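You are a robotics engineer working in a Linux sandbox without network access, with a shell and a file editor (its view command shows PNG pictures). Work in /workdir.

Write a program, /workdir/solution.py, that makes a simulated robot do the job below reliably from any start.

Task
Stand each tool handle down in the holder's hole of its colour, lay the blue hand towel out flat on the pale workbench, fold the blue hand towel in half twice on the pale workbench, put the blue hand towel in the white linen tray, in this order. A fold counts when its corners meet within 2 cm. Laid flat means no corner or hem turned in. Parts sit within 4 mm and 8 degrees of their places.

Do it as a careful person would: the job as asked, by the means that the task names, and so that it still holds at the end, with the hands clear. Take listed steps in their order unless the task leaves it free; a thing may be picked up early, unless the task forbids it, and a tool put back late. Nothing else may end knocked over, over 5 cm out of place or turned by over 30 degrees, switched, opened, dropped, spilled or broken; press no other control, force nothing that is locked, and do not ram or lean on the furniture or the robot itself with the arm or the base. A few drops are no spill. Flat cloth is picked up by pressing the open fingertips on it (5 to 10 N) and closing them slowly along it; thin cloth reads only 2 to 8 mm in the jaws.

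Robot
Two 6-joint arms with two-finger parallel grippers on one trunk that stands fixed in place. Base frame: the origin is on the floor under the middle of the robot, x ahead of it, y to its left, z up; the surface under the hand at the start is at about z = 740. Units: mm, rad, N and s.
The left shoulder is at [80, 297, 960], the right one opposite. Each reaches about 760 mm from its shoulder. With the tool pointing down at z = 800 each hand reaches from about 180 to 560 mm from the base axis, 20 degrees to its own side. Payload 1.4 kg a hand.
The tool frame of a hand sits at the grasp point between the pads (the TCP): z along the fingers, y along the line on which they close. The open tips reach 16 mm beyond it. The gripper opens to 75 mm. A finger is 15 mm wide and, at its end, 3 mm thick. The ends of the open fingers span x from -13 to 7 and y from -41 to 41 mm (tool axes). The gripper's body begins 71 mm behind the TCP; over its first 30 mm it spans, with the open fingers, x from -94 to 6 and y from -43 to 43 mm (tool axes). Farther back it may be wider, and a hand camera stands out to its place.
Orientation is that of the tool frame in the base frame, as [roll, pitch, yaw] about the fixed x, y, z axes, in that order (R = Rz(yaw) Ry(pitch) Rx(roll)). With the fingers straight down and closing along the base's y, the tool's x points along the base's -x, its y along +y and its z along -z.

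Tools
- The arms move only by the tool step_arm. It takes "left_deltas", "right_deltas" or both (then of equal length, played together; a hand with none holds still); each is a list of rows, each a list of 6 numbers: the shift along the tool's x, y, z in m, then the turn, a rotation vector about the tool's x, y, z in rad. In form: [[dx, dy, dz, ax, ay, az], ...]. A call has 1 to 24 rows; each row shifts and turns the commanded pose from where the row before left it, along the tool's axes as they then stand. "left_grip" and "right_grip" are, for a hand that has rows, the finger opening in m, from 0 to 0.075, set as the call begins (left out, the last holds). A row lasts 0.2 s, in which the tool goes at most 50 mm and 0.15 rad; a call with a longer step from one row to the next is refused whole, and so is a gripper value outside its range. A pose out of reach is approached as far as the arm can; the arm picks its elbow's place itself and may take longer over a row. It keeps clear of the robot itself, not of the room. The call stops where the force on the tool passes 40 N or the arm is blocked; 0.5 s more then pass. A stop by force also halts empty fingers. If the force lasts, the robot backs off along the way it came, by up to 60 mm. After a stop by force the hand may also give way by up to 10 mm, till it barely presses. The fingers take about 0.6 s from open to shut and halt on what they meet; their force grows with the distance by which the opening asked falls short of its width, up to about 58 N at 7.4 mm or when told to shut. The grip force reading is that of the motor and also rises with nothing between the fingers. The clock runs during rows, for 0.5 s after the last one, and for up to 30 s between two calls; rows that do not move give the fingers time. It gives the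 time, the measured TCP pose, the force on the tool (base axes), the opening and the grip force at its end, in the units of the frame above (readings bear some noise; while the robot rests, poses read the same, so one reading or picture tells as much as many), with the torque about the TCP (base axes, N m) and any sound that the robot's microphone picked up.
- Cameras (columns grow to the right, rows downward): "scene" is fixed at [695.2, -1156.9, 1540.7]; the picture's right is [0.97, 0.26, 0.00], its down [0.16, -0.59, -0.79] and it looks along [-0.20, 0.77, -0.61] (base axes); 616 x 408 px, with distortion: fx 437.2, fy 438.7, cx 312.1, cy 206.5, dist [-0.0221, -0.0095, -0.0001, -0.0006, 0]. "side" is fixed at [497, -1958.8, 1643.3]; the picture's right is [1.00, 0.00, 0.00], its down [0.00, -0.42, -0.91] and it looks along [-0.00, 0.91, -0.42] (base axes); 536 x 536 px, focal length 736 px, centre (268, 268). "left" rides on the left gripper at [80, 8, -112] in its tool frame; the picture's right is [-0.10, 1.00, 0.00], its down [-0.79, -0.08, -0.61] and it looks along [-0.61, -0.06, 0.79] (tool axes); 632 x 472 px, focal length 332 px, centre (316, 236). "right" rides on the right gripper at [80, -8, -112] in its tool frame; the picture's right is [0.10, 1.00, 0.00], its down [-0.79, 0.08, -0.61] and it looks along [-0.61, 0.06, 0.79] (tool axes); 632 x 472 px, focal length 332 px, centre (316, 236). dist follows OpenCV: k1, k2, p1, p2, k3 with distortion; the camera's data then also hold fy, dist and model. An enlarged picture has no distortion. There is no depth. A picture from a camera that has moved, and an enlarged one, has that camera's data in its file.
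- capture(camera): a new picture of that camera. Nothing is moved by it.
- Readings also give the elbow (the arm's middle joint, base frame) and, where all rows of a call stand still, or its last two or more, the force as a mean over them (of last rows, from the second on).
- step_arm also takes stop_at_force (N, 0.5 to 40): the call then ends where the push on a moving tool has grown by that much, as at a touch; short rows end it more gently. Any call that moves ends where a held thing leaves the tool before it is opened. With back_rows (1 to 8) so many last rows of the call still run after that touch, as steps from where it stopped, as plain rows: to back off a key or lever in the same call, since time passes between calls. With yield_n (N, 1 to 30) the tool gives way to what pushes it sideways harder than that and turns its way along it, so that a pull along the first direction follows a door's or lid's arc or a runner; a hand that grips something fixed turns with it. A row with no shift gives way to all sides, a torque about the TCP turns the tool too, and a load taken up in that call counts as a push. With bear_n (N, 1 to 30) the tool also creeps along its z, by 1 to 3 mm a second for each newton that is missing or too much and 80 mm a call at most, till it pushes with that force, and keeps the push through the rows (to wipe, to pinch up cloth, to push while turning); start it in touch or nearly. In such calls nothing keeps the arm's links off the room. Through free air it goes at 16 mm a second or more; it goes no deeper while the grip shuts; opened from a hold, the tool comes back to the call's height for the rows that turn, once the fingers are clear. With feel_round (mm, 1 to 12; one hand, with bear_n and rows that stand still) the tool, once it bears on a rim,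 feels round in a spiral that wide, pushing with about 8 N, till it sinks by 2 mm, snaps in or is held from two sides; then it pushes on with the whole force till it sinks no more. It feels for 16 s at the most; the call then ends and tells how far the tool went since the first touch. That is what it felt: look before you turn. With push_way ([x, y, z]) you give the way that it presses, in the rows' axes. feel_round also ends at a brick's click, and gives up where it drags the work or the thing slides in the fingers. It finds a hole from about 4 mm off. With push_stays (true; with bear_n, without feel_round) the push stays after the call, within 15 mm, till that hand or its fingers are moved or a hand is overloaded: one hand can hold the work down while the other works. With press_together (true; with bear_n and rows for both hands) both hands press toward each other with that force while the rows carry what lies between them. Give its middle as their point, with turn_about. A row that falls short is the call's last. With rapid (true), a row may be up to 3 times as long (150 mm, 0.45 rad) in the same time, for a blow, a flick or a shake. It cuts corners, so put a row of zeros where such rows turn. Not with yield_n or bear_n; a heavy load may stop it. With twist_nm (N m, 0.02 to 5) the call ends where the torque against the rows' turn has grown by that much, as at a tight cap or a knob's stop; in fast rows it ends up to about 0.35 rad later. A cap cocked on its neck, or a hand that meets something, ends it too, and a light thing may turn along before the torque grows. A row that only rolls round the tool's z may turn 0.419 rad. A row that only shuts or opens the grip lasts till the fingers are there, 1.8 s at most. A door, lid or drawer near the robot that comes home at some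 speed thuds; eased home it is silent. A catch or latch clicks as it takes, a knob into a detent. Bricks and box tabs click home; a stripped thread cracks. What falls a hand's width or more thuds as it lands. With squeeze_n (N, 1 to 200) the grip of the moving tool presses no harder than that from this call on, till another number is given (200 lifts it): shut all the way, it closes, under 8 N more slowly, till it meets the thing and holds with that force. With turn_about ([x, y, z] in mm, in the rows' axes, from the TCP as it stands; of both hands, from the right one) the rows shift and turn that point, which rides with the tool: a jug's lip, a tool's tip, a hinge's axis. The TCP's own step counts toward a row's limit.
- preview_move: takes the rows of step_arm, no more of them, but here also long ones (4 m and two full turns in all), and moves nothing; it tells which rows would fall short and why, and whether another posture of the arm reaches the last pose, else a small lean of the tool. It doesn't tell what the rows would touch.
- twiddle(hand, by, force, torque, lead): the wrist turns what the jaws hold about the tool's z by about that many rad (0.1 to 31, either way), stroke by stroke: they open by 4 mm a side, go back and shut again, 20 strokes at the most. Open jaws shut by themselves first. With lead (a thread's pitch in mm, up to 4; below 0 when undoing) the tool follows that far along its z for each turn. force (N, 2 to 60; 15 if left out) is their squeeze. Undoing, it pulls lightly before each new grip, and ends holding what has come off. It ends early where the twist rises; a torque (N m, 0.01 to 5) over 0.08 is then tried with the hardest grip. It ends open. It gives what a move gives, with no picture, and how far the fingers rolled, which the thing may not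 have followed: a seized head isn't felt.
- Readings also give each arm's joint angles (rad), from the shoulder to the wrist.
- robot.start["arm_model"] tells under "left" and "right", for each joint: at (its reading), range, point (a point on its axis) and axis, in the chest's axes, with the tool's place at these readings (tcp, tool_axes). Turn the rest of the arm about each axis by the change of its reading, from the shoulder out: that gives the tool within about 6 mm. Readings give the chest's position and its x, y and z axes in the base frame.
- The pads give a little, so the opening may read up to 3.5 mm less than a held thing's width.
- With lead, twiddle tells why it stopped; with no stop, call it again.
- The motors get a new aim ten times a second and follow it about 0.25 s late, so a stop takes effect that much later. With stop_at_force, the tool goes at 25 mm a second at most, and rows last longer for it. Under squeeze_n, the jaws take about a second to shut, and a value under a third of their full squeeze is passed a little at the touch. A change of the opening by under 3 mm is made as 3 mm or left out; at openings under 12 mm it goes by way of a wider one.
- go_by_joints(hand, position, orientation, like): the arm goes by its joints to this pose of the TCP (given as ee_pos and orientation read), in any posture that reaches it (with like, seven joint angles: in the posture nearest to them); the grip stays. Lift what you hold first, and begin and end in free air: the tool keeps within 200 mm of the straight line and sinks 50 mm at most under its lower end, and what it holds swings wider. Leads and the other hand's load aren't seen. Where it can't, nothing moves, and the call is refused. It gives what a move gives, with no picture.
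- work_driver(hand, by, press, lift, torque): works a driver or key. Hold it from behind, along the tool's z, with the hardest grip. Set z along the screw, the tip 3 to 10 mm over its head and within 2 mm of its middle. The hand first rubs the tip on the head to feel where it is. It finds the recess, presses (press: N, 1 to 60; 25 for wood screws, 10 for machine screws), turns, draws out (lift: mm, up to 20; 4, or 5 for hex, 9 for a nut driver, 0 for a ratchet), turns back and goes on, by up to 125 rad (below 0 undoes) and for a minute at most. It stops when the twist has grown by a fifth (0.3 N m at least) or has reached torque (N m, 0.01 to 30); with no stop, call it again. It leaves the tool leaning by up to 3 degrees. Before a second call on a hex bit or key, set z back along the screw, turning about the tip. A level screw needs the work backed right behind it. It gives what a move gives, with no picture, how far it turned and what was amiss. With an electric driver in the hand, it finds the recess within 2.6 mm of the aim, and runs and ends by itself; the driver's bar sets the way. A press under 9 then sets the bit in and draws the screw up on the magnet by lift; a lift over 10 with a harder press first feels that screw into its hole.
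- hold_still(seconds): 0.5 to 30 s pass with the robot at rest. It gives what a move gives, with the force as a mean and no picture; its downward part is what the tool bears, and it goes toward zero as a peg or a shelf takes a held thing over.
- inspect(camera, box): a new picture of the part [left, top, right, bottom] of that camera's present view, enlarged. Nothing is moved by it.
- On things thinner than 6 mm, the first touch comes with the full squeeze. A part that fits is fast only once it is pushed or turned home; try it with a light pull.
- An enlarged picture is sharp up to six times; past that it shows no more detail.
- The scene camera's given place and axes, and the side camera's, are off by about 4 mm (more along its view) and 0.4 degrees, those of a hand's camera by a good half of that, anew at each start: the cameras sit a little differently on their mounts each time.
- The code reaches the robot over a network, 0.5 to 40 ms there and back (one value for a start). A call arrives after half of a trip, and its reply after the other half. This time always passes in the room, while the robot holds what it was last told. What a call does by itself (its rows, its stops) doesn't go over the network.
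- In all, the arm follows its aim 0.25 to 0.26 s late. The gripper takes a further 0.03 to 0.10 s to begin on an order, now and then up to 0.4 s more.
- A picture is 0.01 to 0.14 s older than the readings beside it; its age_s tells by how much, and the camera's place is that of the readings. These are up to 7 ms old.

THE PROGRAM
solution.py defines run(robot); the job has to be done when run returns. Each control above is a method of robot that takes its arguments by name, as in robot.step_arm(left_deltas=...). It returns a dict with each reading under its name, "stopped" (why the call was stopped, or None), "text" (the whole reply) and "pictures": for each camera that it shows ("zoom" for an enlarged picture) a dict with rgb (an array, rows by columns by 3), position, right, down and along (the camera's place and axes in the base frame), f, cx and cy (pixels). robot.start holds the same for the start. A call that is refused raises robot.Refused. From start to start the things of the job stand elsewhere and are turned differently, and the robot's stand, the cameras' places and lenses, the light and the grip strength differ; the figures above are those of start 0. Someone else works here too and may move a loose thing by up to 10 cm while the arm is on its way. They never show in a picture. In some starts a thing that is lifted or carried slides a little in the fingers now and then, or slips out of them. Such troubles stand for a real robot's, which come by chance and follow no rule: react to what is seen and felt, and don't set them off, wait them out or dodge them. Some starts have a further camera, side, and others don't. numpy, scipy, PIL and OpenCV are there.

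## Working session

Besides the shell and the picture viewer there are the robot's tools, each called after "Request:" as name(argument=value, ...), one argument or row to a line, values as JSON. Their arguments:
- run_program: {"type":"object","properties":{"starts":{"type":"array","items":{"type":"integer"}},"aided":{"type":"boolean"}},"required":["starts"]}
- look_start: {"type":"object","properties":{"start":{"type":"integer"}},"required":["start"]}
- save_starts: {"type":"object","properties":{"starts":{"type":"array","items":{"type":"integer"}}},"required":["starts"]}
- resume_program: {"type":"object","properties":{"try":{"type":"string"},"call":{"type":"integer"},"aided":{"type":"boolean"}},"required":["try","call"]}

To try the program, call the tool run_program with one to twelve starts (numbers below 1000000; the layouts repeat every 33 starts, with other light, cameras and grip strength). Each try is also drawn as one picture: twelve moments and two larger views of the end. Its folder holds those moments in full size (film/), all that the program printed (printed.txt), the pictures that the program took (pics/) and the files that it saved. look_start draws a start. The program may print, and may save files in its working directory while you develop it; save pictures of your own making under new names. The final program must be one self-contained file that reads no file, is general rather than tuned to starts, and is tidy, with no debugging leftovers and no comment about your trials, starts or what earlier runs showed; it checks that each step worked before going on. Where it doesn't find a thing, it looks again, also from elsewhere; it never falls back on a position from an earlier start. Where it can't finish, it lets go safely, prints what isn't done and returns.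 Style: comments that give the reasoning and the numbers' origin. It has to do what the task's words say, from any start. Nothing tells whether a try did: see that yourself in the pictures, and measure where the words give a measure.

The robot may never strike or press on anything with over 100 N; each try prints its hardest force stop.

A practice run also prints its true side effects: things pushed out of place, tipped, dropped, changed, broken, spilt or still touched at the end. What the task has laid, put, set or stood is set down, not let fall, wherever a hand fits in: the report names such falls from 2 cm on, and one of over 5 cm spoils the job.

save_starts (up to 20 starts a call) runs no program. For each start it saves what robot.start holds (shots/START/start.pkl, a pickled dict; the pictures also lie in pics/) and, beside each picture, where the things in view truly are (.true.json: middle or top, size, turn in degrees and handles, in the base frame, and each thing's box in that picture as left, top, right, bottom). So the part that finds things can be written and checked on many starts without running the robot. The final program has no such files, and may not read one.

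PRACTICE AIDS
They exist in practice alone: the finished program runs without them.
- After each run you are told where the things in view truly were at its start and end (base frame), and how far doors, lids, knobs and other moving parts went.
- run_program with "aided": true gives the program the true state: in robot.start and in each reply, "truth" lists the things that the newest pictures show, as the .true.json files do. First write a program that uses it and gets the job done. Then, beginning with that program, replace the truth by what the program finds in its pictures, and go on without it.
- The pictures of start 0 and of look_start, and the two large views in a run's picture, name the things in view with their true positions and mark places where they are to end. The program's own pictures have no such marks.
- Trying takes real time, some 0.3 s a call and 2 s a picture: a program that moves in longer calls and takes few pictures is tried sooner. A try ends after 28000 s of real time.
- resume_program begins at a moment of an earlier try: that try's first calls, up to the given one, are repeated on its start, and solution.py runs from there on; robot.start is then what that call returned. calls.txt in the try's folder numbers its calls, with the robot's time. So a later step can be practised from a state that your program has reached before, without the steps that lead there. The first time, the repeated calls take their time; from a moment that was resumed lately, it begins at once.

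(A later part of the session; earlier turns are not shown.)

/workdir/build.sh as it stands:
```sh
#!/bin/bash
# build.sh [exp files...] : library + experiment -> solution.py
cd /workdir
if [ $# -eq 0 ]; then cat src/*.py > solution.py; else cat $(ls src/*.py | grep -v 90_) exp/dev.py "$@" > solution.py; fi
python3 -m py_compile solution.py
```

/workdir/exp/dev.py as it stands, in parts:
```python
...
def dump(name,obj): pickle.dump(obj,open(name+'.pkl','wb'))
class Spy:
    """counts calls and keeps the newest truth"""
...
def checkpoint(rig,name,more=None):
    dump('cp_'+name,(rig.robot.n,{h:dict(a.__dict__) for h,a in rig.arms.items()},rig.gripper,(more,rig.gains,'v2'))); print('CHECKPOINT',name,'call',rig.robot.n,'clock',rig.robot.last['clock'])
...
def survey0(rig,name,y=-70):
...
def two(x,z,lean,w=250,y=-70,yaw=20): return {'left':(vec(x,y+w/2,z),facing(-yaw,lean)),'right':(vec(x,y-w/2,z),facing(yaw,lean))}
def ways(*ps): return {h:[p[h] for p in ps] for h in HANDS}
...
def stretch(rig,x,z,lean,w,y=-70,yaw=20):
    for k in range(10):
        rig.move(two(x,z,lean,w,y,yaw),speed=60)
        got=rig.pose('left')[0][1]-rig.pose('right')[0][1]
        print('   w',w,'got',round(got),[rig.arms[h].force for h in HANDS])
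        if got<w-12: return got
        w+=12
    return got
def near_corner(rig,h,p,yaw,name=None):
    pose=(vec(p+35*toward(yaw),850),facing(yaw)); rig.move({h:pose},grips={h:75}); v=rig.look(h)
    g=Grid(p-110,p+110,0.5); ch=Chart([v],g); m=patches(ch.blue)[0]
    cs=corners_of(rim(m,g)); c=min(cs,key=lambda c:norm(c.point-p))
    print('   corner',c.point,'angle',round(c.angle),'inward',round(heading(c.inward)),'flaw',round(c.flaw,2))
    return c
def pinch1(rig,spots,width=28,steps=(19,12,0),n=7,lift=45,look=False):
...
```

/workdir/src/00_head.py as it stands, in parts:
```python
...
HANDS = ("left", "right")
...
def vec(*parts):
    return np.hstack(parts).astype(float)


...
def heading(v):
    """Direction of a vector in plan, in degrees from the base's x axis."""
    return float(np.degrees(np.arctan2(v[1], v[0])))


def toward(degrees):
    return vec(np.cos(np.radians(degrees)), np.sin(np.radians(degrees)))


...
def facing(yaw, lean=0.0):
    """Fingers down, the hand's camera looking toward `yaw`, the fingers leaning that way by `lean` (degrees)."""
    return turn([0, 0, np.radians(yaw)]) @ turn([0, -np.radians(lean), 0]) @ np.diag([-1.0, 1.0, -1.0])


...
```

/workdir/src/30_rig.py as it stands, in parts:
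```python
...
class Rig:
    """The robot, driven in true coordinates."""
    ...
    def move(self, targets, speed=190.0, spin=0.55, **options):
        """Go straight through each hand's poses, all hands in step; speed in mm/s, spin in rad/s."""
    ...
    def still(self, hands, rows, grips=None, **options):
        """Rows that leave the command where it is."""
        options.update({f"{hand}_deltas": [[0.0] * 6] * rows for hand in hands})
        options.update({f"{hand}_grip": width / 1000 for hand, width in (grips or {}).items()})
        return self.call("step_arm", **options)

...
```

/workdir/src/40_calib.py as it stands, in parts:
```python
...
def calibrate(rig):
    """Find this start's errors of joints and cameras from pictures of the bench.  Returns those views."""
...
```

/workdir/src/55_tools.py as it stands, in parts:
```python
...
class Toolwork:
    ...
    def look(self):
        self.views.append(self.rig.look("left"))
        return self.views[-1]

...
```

```bash
cd /workdir; cat src/50_tool_sight.py src/55_tools.py
```

```text
# ---------------------------------------------------------------- seeing the tools and their holder

COLOURS = ("green", "red", "black", "yellow", "blue")
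# Sizes measured in pictures.
HANDLE_LENGTH, HANDLE_RADIUS = 106.0, 6.5
ON_REST = BENCH + 27.0          # a tool's axis as it lies in the notches of the rest
HOLDER_TOP = BENCH + 54.0
HOLE_RADIUS, RING_RADIUS, HOLE_PITCH = 7.7, 13.0, 36.0


def channels(rgb):
    return np.moveaxis(cv2.GaussianBlur(rgb, (3, 3), 0).astype(np.float32) + 4, -1, 0)


def painted(rgb, colour):
    """Where a picture has a handle's or ring's colour, by ratios that shadows don't change."""
    red, green, blue = channels(rgb)
    return {"red": (red > 2.0 * green) & (blue > 0.75 * green),
            "green": (green > 1.35 * red) & (green > 1.2 * blue),
            "blue": (blue > 1.9 * red) & (blue > 1.4 * green),
            "yellow": (green > 2.1 * blue) & (green > 0.7 * red) & (red > green),
            "black": (green < 85) & (red < 1.3 * blue) & (blue < 1.3 * red) & (green < 1.2 * red),
            # Seen from the side, the black handle mirrors the bench and its neighbours.
            "dark": (green < 80) & (red < 1.7 * green) & (green < 1.3 * red) & (blue < 1.4 * red)}[colour]


def whitish(rgb):
    red, green, blue = channels(rgb)
    return (green > 85) & (red < 1.25 * blue) & (blue < 1.2 * red)


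def annulus(inner, outer, step):
    """A kernel that takes the mean over a ring."""
    reach = int(outer / step) + 1
    radii = step * np.hypot(*np.mgrid[-reach:reach + 1, -reach:reach + 1])
    kernel = ((radii >= inner) & (radii <= outer)).astype(np.float32)
    return kernel / kernel.sum()


def find_ring(view, colour, near=None):
    """The middle of the empty hole with a ring of that colour on white, or None."""
    middle, reach = (view.position[:2], 350) if near is None else (near, 24)
    masks = painted(view.rgb, colour), whitish(view.rgb)
    for step in (2.0, 0.4):
        grid = Grid(middle - reach - 20, middle + reach + 20, step)
        paint, white = (view.plan_mask(grid, HOLDER_TOP, mask).astype(np.float32) for mask in masks)
        band, around = annulus(HOLE_RADIUS + 0.5, RING_RADIUS, step), annulus(RING_RADIUS, RING_RADIUS + 5, step)
        scores = cv2.filter2D(paint, -1, band) * cv2.filter2D(white - paint, -1, around)
        _, score, _, pixel = cv2.minMaxLoc(scores)
        middle, reach = grid.place(pixel), 4
    return middle if score > 0.25 else None


class Handle:
    """A lying tool's handle in one view, taken to be level and as high as on the rest."""

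    def __init__(self, view, grid, patch, plan, seen):
        points = grid.place(np.argwhere(patch)[:, ::-1])
        middle, way, scatter = fit_line(points)
        ends = middle + np.outer(np.percentile((points - middle) @ way, [0.5, 99.5]) + [-0.5, 0.5], way)
        # Seen at a slant, the rim of a round end covers more than its middle does.
        slant = np.abs((ends - view.position[:2]) @ way) / (view.position[2] - ON_REST)
        self.whole = grid.sample(seen, ends + np.outer([-4, 4], way)).all()
        ends += np.outer([1, -1] * slant * 0.7 * HANDLE_RADIUS, way)
        self.length = norm(ends[1] - ends[0])
        self.likely = 2.3 < scatter < 7 and (0.7 if self.whole else 0.35) < self.length / HANDLE_LENGTH < 1.3
        # Beyond the neck comes the steel ferrule, which is greyer than the wood to either side of it.
        ferrule = []
        for end, out in zip(ends, (-way, way)):
            strip = end + np.arange(4, 15)[:, None, None] * out + np.outer([-2, -1, 0, 1, 2, -11, -9, 9, 11], [-out[1], out[0]])
            colour = np.log(grid.sample(plan, strip) + 10.0).mean(axis=0)
            tint = colour[:, 2] - colour[:, 0]
            ferrule.append(min(abs(tint[:5].mean() - tint[5:7].mean()), abs(tint[:5].mean() - tint[7:].mean())))
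        self.sure = abs(ferrule[1] - ferrule[0])
        self.ends = np.column_stack([ends if ferrule[1] > ferrule[0] else ends[::-1], [ON_REST] * 2])   # butt, neck
        self.way = unit(self.ends[1] - self.ends[0])
        self.middle = self.ends.mean(axis=0)
        self.eye = view.position


def handles(view, colour):
    """What looks like a lying handle of that colour, whole ones and those of the right length first."""
    grid = Grid(view.position[:2] - 330, view.position[:2] + 330, 0.7)
    plan, seen = view.plan(grid, ON_REST)
    mask = view.plan_mask(grid, ON_REST, painted(view.rgb, colour))
    mask = grown(shrunk(shrunk(grown(mask, 2), 2), 4), 4)       # fill highlights, drop thin shadows
    found = [Handle(view, grid, patch, plan, seen) for patch in patches(mask, 800)]
    return sorted((h for h in found if h.likely), key=lambda h: (not h.whole, abs(h.length - HANDLE_LENGTH)))


def meeting(eyes, points):
    """The place nearest to the rays from the eyes through the points."""
    across = [np.eye(3) - np.outer(unit(p - eye), unit(p - eye)) for eye, p in zip(eyes, points)]
    return np.linalg.lstsq(sum(across), sum(a @ eye for a, eye in zip(across, eyes)), rcond=None)[0]


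def upright_handle(view, colour, hole, lowest):
    """Where a handle stands or hangs near a hole, judged in the upright plane through the hole that faces the
    camera.  Returns that plane's level direction, the offset of the handle's lowest part along it, its slant
    (mm per mm) and the height of that part; or None.  Nothing under the height `lowest` is looked at."""
    ahead = unit(hole - view.position[:2])
    across = vec(-ahead[1], ahead[0])
    offsets, heights = np.arange(-30, 30, 0.25), np.arange(lowest, lowest + 50, 0.5)
    points = vec(hole, 0) + offsets[:, None] * vec(across, 0) + heights[:, None, None] * UP
    pixels = view.project(points).astype(np.float32)
    mask = painted(view.rgb, "dark" if colour == "black" else colour)
    mask = cv2.remap(mask.astype(np.float32), pixels, None, cv2.INTER_LINEAR) > 0.5
    for patch in patches(grown(shrunk(shrunk(grown(mask, 3), 3), 6), 6), 1000):
        first, last = offsets[patch.argmax(axis=1)], offsets[::-1][patch[:, ::-1].argmax(axis=1)]
        rows = np.flatnonzero(patch.any(axis=1) & (abs(last - first - 2 * HANDLE_RADIUS) < 3))
        rows = rows[rows < rows.min(initial=len(heights)) + 56]     # higher up the fingers hide it
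        if len(rows) > 20:
            foot = heights[patch.any(axis=1).argmax()]
            slant, offset = np.polyfit(heights[rows] - foot, (first + last)[rows] / 2, 1)
            dip = (view.position[2] - foot) / norm(hole - view.position[:2])
            return across, offset, slant, foot + dip * (HANDLE_RADIUS - 2)
    return None


# ---------------------------------------------------------------- standing the tools in the holder

# A lying tool is taken with the fingers leaning toward its butt.  It then stands upright when they lean by
# 90 degrees less that, which keeps the camera over the rest.  More lean, or a hold farther from the butt,
# would bring the fingers' slanting backs onto the rest's second rail.
PICK_LEAN, HOLD_AT = 28.0, 60.0
BITE = 10.5                     # the TCP over the tool's axis: the fingertips then reach 8 mm under it
HOLE_DEPTH = 36.0
OVER_TOOLS = HOLDER_TOP + 150   # the TCP passes over standing tools at this height
LOOKOUTS = [(340, 300, -90, -20), (470, 300, -90, -5), (300, 400, 0, 0), (500, 380, 0, 30), (520, 160, 0, 30),
            (330, 130, 0, 0), (250, 300, 0, -10), (450, 0, -20, 25)]      # x, y, yaw, lean


class Toolwork:
    """The left hand stands the tools in their holes, while the right hand's camera watches from the side."""

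    def __init__(self, rig, views):
        self.rig, self.arm = rig, rig.arms["left"]
        self.views = list(views)        # the newest last
        self.holes = {}
        self.notches = {}               # where each tool lay on the rest
        self.standing = set()

    def look(self):
        self.views.append(self.rig.look("left"))
        return self.views[-1]

    def go(self, *poses, **options):
        """Move the left hand; being stopped on the way, as by a tool slipping out, fails the step."""
        trouble = self.rig.move({"left": list(poses)}, **options)
        if trouble:
            raise Failed(trouble)

    def rise(self):
        point, rotation = self.arm.pose
        self.go(self.arm.eased((vec(point[:2], max(point[2], OVER_TOOLS)), rotation)))

    def look_round(self):
        for x, y, yaw, lean in LOOKOUTS:
            self.go(self.arm.eased((vec(x, y, OVER_TOOLS + 15), facing(yaw, lean))), grips={"left": 75})
            yield self.look()

    # The holder

    def find_holes(self, views):
        """Each hole is where the views agree.  Filled or hidden holes keep their place in the row."""
        found = {colour: [] for colour in COLOURS}
        for view in views:
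            for colour in set(COLOURS) - self.standing:
                found[colour] += [ring for ring in [find_ring(view, colour)] if ring is not None]
        found = {colour: np.median(rings, axis=0) for colour, rings in found.items() if rings}
        if self.holes and found:
            old, new = np.array([self.holes[colour] for colour in found]), np.array(list(found.values()))
            spin = turn([0, 0, np.arctan2(cross(old - old[0], new - new[0]).sum(), ((old - old[0]) * (new - new[0])).sum())])
            found = {colour: new.mean(axis=0) + spin[:2, :2] @ (hole - old.mean(axis=0)) for colour, hole in self.holes.items()}
        if len(found) == len(COLOURS) and abs(np.ptp(self.along_row(found)) - 4 * HOLE_PITCH) < 8:
            self.holes = found
            return True
        return False

    @staticmethod
    def along_row(holes):
        points = np.array(list(holes.values()))
        return points @ fit_line(points)[1]

    def holder(self):
        """The holder and what stands in it, as things to keep clear of."""
        middle, way, _ = fit_line(np.array(list(self.holes.values())))
        return [Box(middle, heading(way), 190, 60, HOLDER_TOP)] + [
            Box(self.holes[colour], 0, 24, 24, HOLDER_TOP + 120) for colour in self.standing]

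    def watch(self):
        """From here the right camera looks along the row at 25 degrees, so that no tool hides another."""
        place = self.holder()[0].middle - 450 * toward(65)
        self.rig.move({"right": (vec(place, 960), facing(65, 40))})

    # Picking a tool up

    def glimpses(self, colour):
        """Where a tool may lie: by the pictures at hand, newest first, and then by new ones."""
        for view in itertools.chain(self.views[:-22:-1], self.look_round()):
            yield from handles(view, colour)[:1]

    def find_tool(self, colour):
        """Bring the camera over the tool and return its butt and neck."""
        tried = []
        for handle in self.glimpses(colour):
            if any(norm(handle.middle - middle) < 25 for middle in tried):
                continue
            tried.append(handle.middle)
            for _ in range(3):
                middle, yaw = handle.middle, heading(handle.way)
                poses = [(middle + vec(20 * toward(way), height), facing(way, lean)) for height in (58, 100, 190)
                         for way in sorted((yaw, yaw + 180), key=lambda way: abs(wrap(way + 60))) for lean in (-PICK_LEAN, -10, 10)]
                poses = [pose for pose in poses if self.arm.reaches(pose) and clear_of(self.holder() + [BEAM], pose, 75, 8)]
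                if not poses:
                    break
                self.go_over(poses[0], 75)
                near = [seen for seen in handles(self.look(), colour) if norm(seen.middle - middle) < 130]
                if not near:
                    break
                handle = near[0]
                if handle.whole:
                    return self.fix_height(colour, handle)[::self.right_way(colour, handle)]
            self.rise()
        raise Failed("it is nowhere to be seen")

    def right_way(self, colour, handle):
        """1 if the views of this handle agree on which end is its butt, -1 if they say it is the other.
        In the gripper's shadow the ferrule is hard to make out, so earlier views have their say."""
        vote = handle.sure
        for view in self.views[-2:-22:-1]:
            if abs(vote) > 0.3:
                break
            vote += sum(other.sure * (other.way @ handle.way) for other in handles(view, colour)
                        if other.whole and norm(other.middle - handle.middle) < 15)
        return 1 if vote >= 0 else -1

    def fix_height(self, colour, handle):
        """A handle that seems as long as it is lies as high as on the rest; any other takes a second view."""
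        if abs(handle.length - HANDLE_LENGTH) < 2.5:
            return handle.ends
        point, rotation = self.arm.pose
        aside = 45 * rotation[:, 1] * np.sign((point[:2] - self.holder()[0].middle) @ rotation[:2, 1])
        self.go((point + aside + 30 * UP, rotation))
        ends = handle.eye + (handle.ends - handle.eye) * HANDLE_LENGTH / handle.length
        for other in handles(self.look(), colour)[:1]:
            if other.whole and norm(other.ends[0] - handle.ends[0]) < 25:
                ends = (ends + [meeting((handle.eye, other.eye), pair) for pair in zip(handle.ends, other.ends)]) / 2
        ends[:, 2] = np.maximum(ends[:, 2], BENCH + HANDLE_RADIUS)
        return ends

    def go_over(self, pose, opening):
        """Go to a pose the straight way if that is clear of the holder and its tools, else over them."""
        now = self.arm.pose
        if all(clear_of(self.holder(), between(now, pose, share), opening, 6) for share in np.linspace(0.1, 0.9, 9)):
            self.go(pose, grips={"left": opening})
        else:
            above = [self.arm.eased((vec(point[:2], OVER_TOOLS), rotation)) for point, rotation in (now, pose)]
            self.go(*above, pose, grips={"left": opening})

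    def grasp(self, ends, lean, flip=0):
        """The pose that holds a lying tool; flipped, the camera is on the side of its tip."""
        way = unit(ends[1] - ends[0])
        rotation = facing(heading(way) + flip, lean + np.degrees(np.arcsin(way[2])) * (-1 if flip else 1))
        return ends[0] + HOLD_AT * way + (BITE if lean < 0 else BITE - 2) * UP, rotation

    def take(self, pose):
        self.go_over(raised(pose, 25), 26)
        self.rig.settle({"left": raised(pose, 25)}, 2.5)
        self.go(pose, speed=50)
        self.rig.settle({"left": pose})
        self.rig.still(["left"], 4, grips={"left": 0})
        if not 8 < self.arm.opening < 16:
            raise Failed(f"the fingers closed to {self.arm.opening:.0f} mm")

    def pick_up(self, colour):
        """Take the tool so that it can be stood upright.  Returns its butt in the tool frame."""
        for _ in range(2):
            ends = self.find_tool(colour)
            self.notches.setdefault(colour, ends)
            boxes = self.holder() + [BEAM]
            pose = self.grasp(ends, -PICK_LEAN)
            if self.arm.reaches(pose) and clear_of(boxes, pose, 26):
                self.take(pose)
                point, rotation = self.arm.pose
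                return rotation.T @ (ends[0] - point) * [1, 0, 1]       # the fingers centre it
            # A tool that has fallen awkwardly goes back into its notch first.
            for lean, flip in itertools.product((0, 15, -15), (0, 180)):
                pose, back = self.grasp(ends, lean, flip), self.grasp(self.notches[colour], lean, flip)
                if self.arm.reaches(pose, back) and clear_of(boxes, pose, 26, 0):
                    self.take(pose)
                    self.go(raised(pose, 70), speed=100)
                    self.go(raised(back, 60), raised(back, 15))
                    self.rig.settle({"left": raised(back, 15)})
                    self.go(back, speed=50)
                    self.rig.still(["left"], 3, grips={"left": 26})
                    self.go(raised(back, 50))
                    self.look()
                    break
            else:
                break
        raise Failed("it lies where the hand can't take it")

    # Putting it into its hole

    def sight(self, colour, butt):
        """Compare the held handle with its ring in both hand cameras.  Each tells how far they are apart across
        its view, whatever the error in its own pose.  Returns the hole, the butt and the handle's slant."""
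        hole = self.holes[colour]
        # Faint first guesses from the arm's readings stand in for a view that fails.
        ways, holes, offsets, slants = list(0.1 * np.eye(2)), list(0.1 * hole), list(0.1 * (butt[:2] - hole)), [0, 0]
        feet = []
        for view in (self.look(), self.rig.look_closely("right", vec(hole, HOLDER_TOP + 20), 55)):
            ring = find_ring(view, colour, hole)
            seen = None if ring is None else upright_handle(view, colour, ring, HOLDER_TOP + 8)
            if seen is not None:
                for column, value in zip((ways, holes, offsets, slants, feet), (seen[0], seen[0] @ ring) + seen[1:]):
                    column.append(value)
        if not feet:
            return None
        hole, offset, slant = np.linalg.lstsq(ways, np.column_stack([holes, offsets, slants]), rcond=None)[0].T
        return hole, vec(hole + offset, feet[0]), slant

    def insert(self, colour, held):
        """Stand the held tool in its hole; `held` is its butt in the tool frame."""
        rig, rotation = self.rig, facing(0, 90 - PICK_LEAN)

        def butt():
            return self.arm.pose[0] + self.arm.pose[1] @ held

        def over(place, height):
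            return vec(place, HOLDER_TOP + height) - rotation @ held, rotation

        hole = self.holes[colour]
        midway = vec(hole[0] - 150, (hole[1] + self.arm.pose[0][1]) / 2, 890), facing(-60, 0)
        self.go(raised(self.arm.pose, 35), midway, over(hole - (60, 0), 45), over(hole, 32))
        for attempt in range(10):
            self.go(over(hole, 18), speed=60)
            seen = self.sight(colour, butt())
            if seen is None:
                # The holder may have been moved: look at it from farther back, and come again.
                self.go(over(hole - (90, 0), 50))
                if self.arm.opening < 8 or not self.find_holes([self.look()]):
                    raise Failed("the tool or its hole is out of sight")
                hole = self.holes[colour]
                self.go(over(hole - (60, 0), 45), over(hole, 32))
                continue
            hole, foot, slant = seen
            held = self.arm.pose[1].T @ (foot - self.arm.pose[0])
            if norm(slant) > 0.08 and attempt < 6:      # it has turned in the fingers by more than the hole allows
                rotation = turn(np.arctan(vec(slant[1], -slant[0], 0))) @ rotation
                continue
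            # The wrist is soft: a butt that lands on the rim slides away from the robot, so aim a little short.
            aim = hole - ((1.2, 2.5, 0.0)[attempt % 3], 0)
            self.go(over(aim, 6), speed=50)
            rig.settle({"left": over(aim, 6)}, 1.0)
            self.go(over(aim, -9), speed=30)
            if butt()[2] < HOLDER_TOP - 4:
                break
        else:
            raise Failed("it would not go into its hole")
        # Go down till the camera is just over the lying tools; the tool slides the last few millimetres.
        room = hand_points(over(hole, 0), 13)[:, 2].min() - (ON_REST + HANDLE_RADIUS + 6)
        self.go(over(hole, -np.clip(room, 12, HOLE_DEPTH - 3)), speed=45)
        rig.still(["left"], 3, grips={"left": 24})
        point = self.arm.pose[0]
        self.go(*[(point + shift, rotation) for shift in ((0, 0, 14), (-30, 0, 28), (-70, 0, 55))])

    def stands(self, colour):
        """Seen by the right camera: the handle comes straight up out of its hole."""
        hole = self.holes[colour]
        view = self.rig.look_closely("right", vec(hole, HOLDER_TOP + 20), 55)
        seen = upright_handle(view, colour, hole, HOLDER_TOP + 8)
        return seen is not None and abs(seen[1]) < 10 and abs(seen[2]) < 0.14 and seen[3] < HOLDER_TOP + 13

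    def let_go(self, colour):
        """After a failed step: a tool still in the hand is laid back into its notch, and the hand goes up."""
        self.go(self.arm.eased(raised(self.arm.pose, 45)))
        if 8 < self.arm.opening < 16 and colour in self.notches:
            back = self.grasp(self.notches[colour], -PICK_LEAN)
            self.go((vec(back[0][:2], 890), facing(-60, 0)), raised(back, 30), raised(back, 2))
            self.rig.still(["left"], 3, grips={"left": 26})
        self.rise()
        self.views.clear()

    def run(self):
        """Returns the colours of the tools that don't stand in their holes."""
        if not (self.find_holes(self.views) or self.find_holes(self.look_round())):
            return list(COLOURS)
        self.watch()
        # From the far end of the row, so that the right camera's view of the next hole stays free.
        for colour in sorted(COLOURS, key=lambda colour: -self.holes[colour][1]):
            for _ in range(4):
                try:
                    self.insert(colour, self.pick_up(colour))
                except Failed as failure:
                    print(f"the {colour} tool: {failure}")
                    self.let_go(colour)
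                if self.stands(colour):
                    self.standing.add(colour)
                    break
        self.rise()
        return [colour for colour in COLOURS if not self.stands(colour)]
```

```bash
cd /workdir; cat src/60_towel_sight.py exp/dev.py exp/t9.py exp/t10.py exp/t15.py exp/lib.py
```

```text
# ---------------------------------------------------------------- seeing the towel

CLOTH = BENCH + 2.0     # top of one layer of the towel
TABLE = Grid((120, -760), (860, 480), 1.0)


def bluish(rgb):
    """The towel has 1.6 times as much blue as red, wood 0.6 and white or grey things at most 1.1."""
    red, green, blue = channels(rgb)
    return (blue > 1.22 * red) & (blue > 1.04 * green)


def blackish(rgb):
    """The robot's own dark grey."""
    return (rgb.max(axis=2) < 75) & (np.ptp(rgb, axis=2) < 12)


class Chart:
    """The bench from above, put together from several views."""

    def __init__(self, views, grid=TABLE, z=CLOTH):
        self.grid = grid
        self.rgb = np.zeros(grid.shape + (3,), np.uint8)
        best = np.full(grid.shape, np.inf, np.float32)
        blue, other = np.zeros(grid.shape, bool), np.zeros(grid.shape, bool)
        places = grid.places().astype(np.float32)
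        for view in views:
            plan, seen = view.plan(grid, z)
            cloth = bluish(view.rgb)
            seen &= view.plan(grid, z, (grown(shrunk(blackish(view.rgb) & ~cloth, 2), 4) * 255).astype(np.uint8))[0] == 0
            height = view.position[2] - z
            slope = np.linalg.norm(places - view.position[:2].astype(np.float32), axis=2) / height
            seen &= slope < 1.9
            cloth = view.plan(grid, z, (cloth * 255).astype(np.uint8))[0] > 127
            # What stands up covers too much in a slanting view, never too little: one view of the bench decides.
            blue |= seen & cloth
            other |= seen & ~cloth
            blur = height * (1 + slope ** 2)
            better = seen & (blur < best)
            self.rgb[better], best[better] = plan[better], blur[better]
        self.seen = blue | other
        self.blue = blue & ~other


def rim(mask, grid):
    """The outline of a mask as points 1 mm apart, anticlockwise."""
    points = ndimage.gaussian_filter1d(grid.place(outline(mask)), 1.5 / grid.step, axis=0, mode="wrap")
    if cv2.contourArea(points.astype(np.float32), oriented=True) < 0:
        points = points[::-1]
    points = np.vstack([points, points[:1]])
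    along = np.r_[0, np.cumsum(np.linalg.norm(np.diff(points, axis=0), axis=1))]
    return np.column_stack([np.interp(np.arange(along[-1]), along, points[:, k]) for k in range(2)])


class Corner:
    """A place where the outline juts out."""

    def __init__(self, points, index):
        self.index = index
        self.point = points[index]
        around = np.roll(points, -index, axis=0)
        (a, self.ahead, rough_a), (b, self.behind, rough_b) = fit_line(around[5:36]), fit_line(around[:-36:-1][4:])
        self.angle = np.degrees(np.arctan2(cross(self.ahead, self.behind), self.ahead @ self.behind)) % 360
        self.inward = toward(heading(self.ahead) + self.angle / 2)
        # The towel's own corner is square and sharp, with straight hems; a fold's is blunt or round.
        apex = a + self.ahead * cross(b - a, self.behind) / max(cross(self.ahead, self.behind), 0.1)
        self.flaw = abs(self.angle - 90) / 20 + max(norm(apex - self.point) - 2, 0) / 3 + (rough_a + rough_b) / 2
        if self.flaw < 1:
            self.point = apex


def corners_of(points):
    """The corners along an outline."""
    ahead, behind = np.roll(points, -22, axis=0) - points, np.roll(points, 22, axis=0) - points
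    angle = np.degrees(np.arctan2(cross(ahead, behind), (ahead * behind).sum(axis=1))) % 360
    sharpest = (angle == ndimage.minimum_filter1d(angle, 51, mode="wrap")) & (angle < 140)
    return [Corner(points, index) for index in np.flatnonzero(sharpest)]

import pickle, time, os, copy
np.set_printoptions(precision=1,suppress=True,linewidth=200)
def dump(name,obj): pickle.dump(obj,open(name+'.pkl','wb'))
class Spy:
    """counts calls and keeps the newest truth"""
    def __init__(s,robot,n=0): s._r=robot; s.n=n; s.start=robot.start; s.Refused=robot.Refused; s.truth={}; s.last=robot.start; s._t(robot.start)
    def _t(s,r):
        for t in r.get('truth') or []: s.truth[t['name']]=t
    def __getattr__(s,name):
        def f(**kw):
            s.n+=1; r=getattr(s._r,name)(**kw); s._t(r)
            if 'clock' in r: s.last=r
            if r.get('stopped') or 'out of reach' in r['text']: print('   !',s.n,r['stopped'],[l for l in r['text'].split('\n') if not l.startswith(('left_','right_','chest','clock')) and 'joints allow' not in l])
            return r
        return f
def extra(r): return [l for l in r['text'].split('\n') if not l.startswith(('left_','right_','chest','clock')) and 'joints allow' not in l]
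def checkpoint(rig,name,more=None):
    dump('cp_'+name,(rig.robot.n,{h:dict(a.__dict__) for h,a in rig.arms.items()},rig.gripper,(more,rig.gains,'v2'))); print('CHECKPOINT',name,'call',rig.robot.n,'clock',rig.robot.last['clock'])
def restore(robot,path):
    n,arms,gr,more=pickle.load(open('/workdir/runs/'+path+'.pkl','rb'))
    rig=Rig.__new__(Rig); rig.robot=Spy(robot,n); rig.gripper=gr; rig.arms={}
    for h,d in arms.items(): a=Arm.__new__(Arm); a.__dict__.update(d); rig.arms[h]=a
    if isinstance(more,tuple) and more[-1]=='v2': more,rig.gains,_=more
    else: rig.gains={h:48/np.mean(pickle.load(open('/workdir/shots/%s/start.pkl'%path.split('start')[1].split('/')[0],'rb'))['pictures'][h]['rgb'][-70:-5,200:450,:3],axis=(0,1)) for h in HANDS}
    for h,a in rig.arms.items():
        if not hasattr(a,'picture'): a.picture=pickle.load(open('/workdir/shots/%s/start.pkl'%path.split('start')[1].split('/')[0],'rb'))['pictures'][h]
    rig.more=more
    return rig
def scene(rig,centre=(380,-30,800),half=330,cam='scene'):
    p=SC.get(cam)
    if p is None: p=SC[cam]=rig.call('capture',camera=cam)['pictures'][cam]
    v=View(p,(p['position'],camera_axes(p))); c=v.project(centre); r=half*v.f/norm(vec(centre)-v.position); h,w=v.rgb.shape[:2]
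    box=[max(0,c[0]-r),max(0,c[1]-r*h/w),min(w,c[0]+r),min(h,c[1]+r*h/w)]
    return rig.call('inspect',camera=cam,box=[int(b) for b in box])['pictures']['zoom']
SC={}
def tow(rig,msg=''):
    t=rig.robot.truth.get('blue hand towel',{}); print('  [',rig.robot.n,msg,'] towel',t.get('own_corners'),'open',t.get('lies_open'),'top',t.get('top_z'),{k:v for k,v in t.items() if k not in('name','centre','corners','top_z','own_corners','lies_open','box')})
    return np.array(t.get('own_corners',[]))
def state(rig,h,msg=''):
    a=rig.arms[h]; r=rig.robot.last; print('  [',rig.robot.n,msg,']',h,a.pose[0],'F',a.force,'open',a.opening,r[h+'_grip_force'],'lag',(a.command-a.q)*1000,extra(r))
def dist(c): print('   edges',[round(norm(c[k]-c[(k+1)%4])) for k in range(4)],'diag',round(norm(c[0]-c[2])),round(norm(c[1]-c[3])))
def pinch0(rig,spots,width=36,z=762,steps=(24,12,0),n=7):
    hs=list(spots)
    up={h:(vec(p,820),R) for h,(p,R) in spots.items()}
    rig.move(up,grips={h:width for h in hs}); rig.settle(up,2.5)
    rig.move({h:(vec(p,z),R) for h,(p,R) in spots.items()},speed=80)
    rig.still(hs,8,bear_n=n)
    for h in hs: state(rig,h,'bear')
    for w in steps:
        rig.still(hs,4,grips={h:w for h in hs},bear_n=n)
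    for h in hs: state(rig,h,'closed')
def restore2(robot,path,n):
    rig=restore(robot,path); rig.robot.n=n
    for a in rig.arms.values(): a.read(robot.start); a.command=a.q.copy()
    return rig
def survey0(rig,name,y=-70):
    views=[]
    for l,r in (((270,1000,5),(350,1020,20)),((430,1060,30),(330,940,-12))):
        rig.move({'left':(vec(l[0],y+135,l[1]),facing(-8,l[2])),'right':(vec(r[0],y-135,r[1]),facing(8,r[2]))},grips={'left':75,'right':75})
        views+=[rig.look(h) for h in HANDS]
    ch=Chart(views); im=ch.rgb.copy(); m=patches(ch.blue)[0]
    cv2.drawContours(im,[outline(m).astype(int)],-1,(255,255,0),1)
    c=tow(rig,name)
    if len(c):
        dist(c)
        for k,p in enumerate(c): u=tuple(map(int,TABLE.pixel(p))); cv2.circle(im,u,4,(255,0,0),1); cv2.putText(im,str(k+1),u,0,.5,(255,255,255))
    print('   area',m.sum()); cv2.imwrite(f'chart_{name}.png',im[:700,400:1000,::-1]); dump('views_'+name,[v.__dict__ for v in views])
    return ch,c
def two(x,z,lean,w=250,y=-70,yaw=20): return {'left':(vec(x,y+w/2,z),facing(-yaw,lean)),'right':(vec(x,y-w/2,z),facing(yaw,lean))}
def ways(*ps): return {h:[p[h] for p in ps] for h in HANDS}
def seq(pts,ns):
    out={h:[] for h in HANDS}
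    for a,b,n in zip(pts,pts[1:],ns):
        for h in HANDS: out[h]+=[between(a[h],b[h],(i+1)/n) for i in range(n)]
    return out
def stretch(rig,x,z,lean,w,y=-70,yaw=20):
    for k in range(10):
        rig.move(two(x,z,lean,w,y,yaw),speed=60)
        got=rig.pose('left')[0][1]-rig.pose('right')[0][1]
        print('   w',w,'got',round(got),[rig.arms[h].force for h in HANDS])
        if got<w-12: return got
        w+=12
    return got
def near_corner(rig,h,p,yaw,name=None):
    pose=(vec(p+35*toward(yaw),850),facing(yaw)); rig.move({h:pose},grips={h:75}); v=rig.look(h)
    g=Grid(p-110,p+110,0.5); ch=Chart([v],g); m=patches(ch.blue)[0]
    cs=corners_of(rim(m,g)); c=min(cs,key=lambda c:norm(c.point-p))
    print('   corner',c.point,'angle',round(c.angle),'inward',round(heading(c.inward)),'flaw',round(c.flaw,2))
    return c
def pinch1(rig,spots,width=28,steps=(19,12,0),n=7,lift=45,look=False):
    hs=list(spots)
    at=lambda z:{h:(vec(p,z),R) for h,(p,R) in spots.items()}
    rig.move(at(800),grips={h:width for h in hs})
    rig.move(at(770),speed=80); rig.settle(at(770),3); rig.move(at(761),speed=50)
    rig.still(hs,6,bear_n=n)
    print('   at',[rig.pose(h)[0]-vec(spots[h][0],0) for h in hs])
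    if look: [rig.look(h) for h in hs]
    for w in steps: rig.still(hs,3,grips={h:w for h in hs},bear_n=n)
    rig.move({h:raised(rig.pose(h),lift) for h in hs},speed=90)
    for h in hs: state(rig,h,'lifted')
    if look: [rig.look(h) for h in hs]
    assert all(rig.arms[h].opening>1 for h in hs)
def run(robot):
    rig=restore(robot,'006_start1/cp_cal'); t=time.time()
    a=near_corner(rig,'left',vec(180,-31),-10); b=near_corner(rig,'right',vec(339,-223),50)
    print(heading(a.ahead),heading(a.behind),heading(b.ahead),heading(b.behind))
    ya=heading(a.inward)+45; yb=heading(b.inward)-45
    pa=a.point+14*toward(ya)+16*toward(ya-90); pb=b.point+14*toward(yb)+16*toward(yb+90)
    pa[0]=max(pa[0],194); print(pa,ya,pb,yb)
    pinch1(rig,{'left':(pa,facing(ya)),'right':(pb,facing(yb))},look=True); tow(rig)
    rig.move(ways(two(330,950,15,220,yaw=15),two(500,1245,80,225,yaw=15)),speed=170)
    w=stretch(rig,500,1245,80,240,yaw=15)
    rig.still(HANDS,10); scene(rig,(500,-50,1000),400,'side'); rig.look('left'); rig.look('right'); dist(tow(rig)); print(time.time()-t)
    checkpoint(rig,'hang',w)
    P=[two(500,1245,80,w,yaw=15),two(640,1240,82,w,yaw=15),two(640,1240,82,w,yaw=15),two(630,1150,75,w,yaw=15),two(270,790,5,w,yaw=0),two(240,770,0,w,yaw=0)]
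    print(rig.follow(seq(P,[3,1,2,13,2])), rig.robot.last['clock'])
    scene(rig,(450,-50,750),300); rig.look('left'); rig.look('right');  dist(tow(rig))
    checkpoint(rig,'down',w)
    rig.still(HANDS,4,grips={h:40 for h in HANDS}); rig.look('left'); rig.look('right')
    rig.move(two(240,850,0,w,yaw=0))
    survey0(rig,'a'); checkpoint(rig,'laid'); print(time.time()-t)
def run(robot):
    rig=restore(robot,'015_start1/cp_hang'); t=time.time(); w=246; y=-50
    rig.move(two(690,1160,88,w,y,yaw=18),speed=100); rig.still(HANDS,8); dist(tow(rig)); scene(rig,(500,-50,950),400,'side')
    rig.move(ways(two(690,1135,85,w,y,yaw=18),two(600,1070,65,w,y,yaw=15),two(290,800,0,w,y,yaw=0),two(255,775,-10,w,y,yaw=0)),speed=150)
    scene(rig,(450,-50,750),300); rig.look('left'); rig.look('right');  dist(tow(rig))
    checkpoint(rig,'down',w)
    rig.still(HANDS,4,grips={h:40 for h in HANDS}); rig.look('left'); rig.look('right')
    rig.move(two(255,850,0,w,y,yaw=0))
    survey0(rig,'a',y); checkpoint(rig,'laid'); print(time.time()-t)
def run(robot):
    t=time.time(); rig=Rig(Spy(robot)); views=calibrate(rig); checkpoint(rig,'cal'); dump('views_cal',[v.__dict__ for v in views])
    w=Toolwork(rig,views)
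    sight=w.sight
    def s2(c,b):
        r=sight(c,b); print('  ',rig.robot.n,c,rig.robot.truth.get('tool rest',{}).get('centre'),*(['NONE'] if r is None else (r[1]-vec(r[0],HOLDER_TOP),r[1]-b,np.degrees(r[2])))); return r
    w.sight=s2
    print('missing',w.run()); checkpoint(rig,'tools',w.holes); print(time.time()-t)
import glob,pickle,sys,time
for f in sorted(glob.glob('/workdir/src/*.py')): exec(compile(open(f).read(),f,'exec'))
np.set_printoptions(precision=1,suppress=True,linewidth=200)
def show(ims,cols=3,out='/tmp/m.png'):
    ims=[np.dstack([i]*3) if i.ndim==2 else i for i in ims]; ims=[(i*255 if i.dtype==bool else i).astype(np.uint8) for i in ims]
    h=max(i.shape[0] for i in ims); w=max(i.shape[1] for i in ims); M=np.zeros((h*((len(ims)+cols-1)//cols),w*cols,3),np.uint8)
    for k,i in enumerate(ims): M[h*(k//cols):h*(k//cols)+i.shape[0],w*(k%cols):w*(k%cols)+i.shape[1]]=i
    if M.shape[1]>1900: M=cv2.resize(M,None,fx=1900/M.shape[1],fy=1900/M.shape[1],interpolation=cv2.INTER_AREA)
    cv2.imwrite(out,M[...,::-1])
def load_views(path,gains=1):
    out=[]
    for d in pickle.load(open(path,'rb')):
        v=View.__new__(View); v.__dict__.update(d); v.rgb=np.clip(v.rgb*gains,0,255).astype(np.uint8); out.append(v)
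    return out
import json
def rig_of(path):
    n,arms,gr,more=pickle.load(open('/workdir/runs/'+path+'.pkl','rb')); out={}
    for h,d in arms.items(): a=Arm.__new__(Arm); a.__dict__.update(d); out[h]=a
    return out,gr,more[1]
def pic_view(f,arms,gr,gains,hand=None):
    """a saved picture as a calibrated View (links from the nominal camera pose)"""
    d=json.load(open(f[:-4]+'.json')); d['rgb']=cv2.imread(f)[...,::-1]; zoom='zoom' in f
    hand=hand or ('left' if 'left' in f else 'right'); a=arms[hand]
    R=camera_axes(d)@a.mount[1].T; R=turn(rotvec(R)); p=vec(d['position'])-R@a.mount[0]
    q=a.invert((p,R),vec(0.4,0.4,1.6,1.0,1.57,0.2))
    return View(d,a.camera_pose(a.true_pose(q+a.bend(q))),None if zoom else gr[hand],gains[hand])
```

View /workdir/start0/pics/000_scene.png

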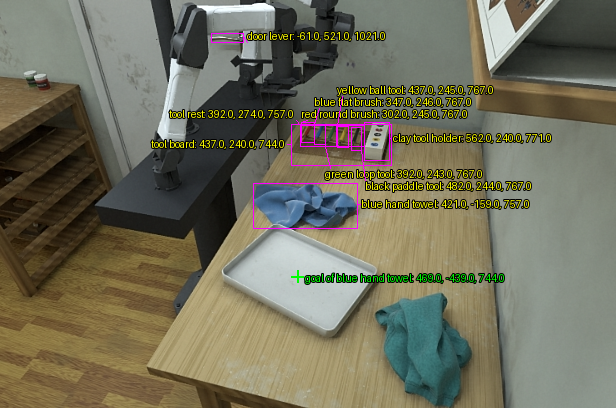

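```bash
cd /workdir; cat >> exp/dev.py <<'E'
def start_no():
    import re
    m=re.search(r'start(\d+)',os.getcwd()); return int(m.group(1)) if m else -1
E
cat > exp/t16.py <<'E'
def run(robot):
    t=time.time(); print(os.getcwd()); v=(start_no()//33-1)%6
    rig=Rig(Spy(robot)); views=calibrate(rig); checkpoint(rig,'cal'); dump('views_cal',[w.__dict__ for w in views])
    y=rig.robot.truth['clay tool holder']['centre'][1]-305; print('variant',v,'y',y)
    bite=(14,14,7,7,14,7)[v]
    a=near_corner(rig,'left',vec(180,-31),-10); b=near_corner(rig,'right',vec(339,-223),50)
    ya=heading(a.inward)+45; yb=heading(b.inward)-45
    pa=a.point+(bite+2)*toward(ya)+16*toward(ya-90); pb=b.point+bite*toward(yb)+16*toward(yb+90)
    pinch1(rig,{'left':(pa,facing(ya)),'right':(pb,facing(yb))},look=True)
    T=lambda x,z,lean,yaw,w=246: two(x,z,lean,w,y,yaw)
    rig.move(ways(T(330,950,15,15,220),T(500,1245,80,15,225)),speed=170)
    w=stretch(rig,500,1245,80,240,y,yaw=15)+1
    T=lambda x,z,lean,yaw: two(x,z,lean,w,y,yaw)
    rig.move(T(690,1160,88,18),speed=100); rig.still(HANDS,8); rig.look('left'); checkpoint(rig,'hang',(w,y))
    if v in (0,2): P=[T(690,1135,85,18),T(600,1070,65,15),T(345,850,-15,0)],[T(255,775,-25,0)]
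    if v in (1,3): P=[T(690,1135,85,18),T(600,1070,65,15),T(290,820,0,0),T(240,810,-10,0)],[T(270,765,-10,0),T(250,762,-10,0)]
    if v in (4,5): P=[T(690,1135,85,18),T(600,1070,65,15),T(345,850,-15,0),T(240,815,-35,0)],[T(262,765,-35,0),T(250,760,-25,0)]
    rig.move(ways(*P[0]),speed=150); rig.look('left'); rig.look('right')
    rig.move(ways(*P[1]),speed=70); rig.look('left'); rig.look('right')
    checkpoint(rig,'down',(w,y))
    rig.still(HANDS,4,grips={h:34 for h in HANDS})
    rig.move(T(255,850,0,0))
    survey0(rig,'a',y); checkpoint(rig,'laid',y); print(time.time()-t)
E
./build.sh exp/t16.py
```

```text
(no output)
```

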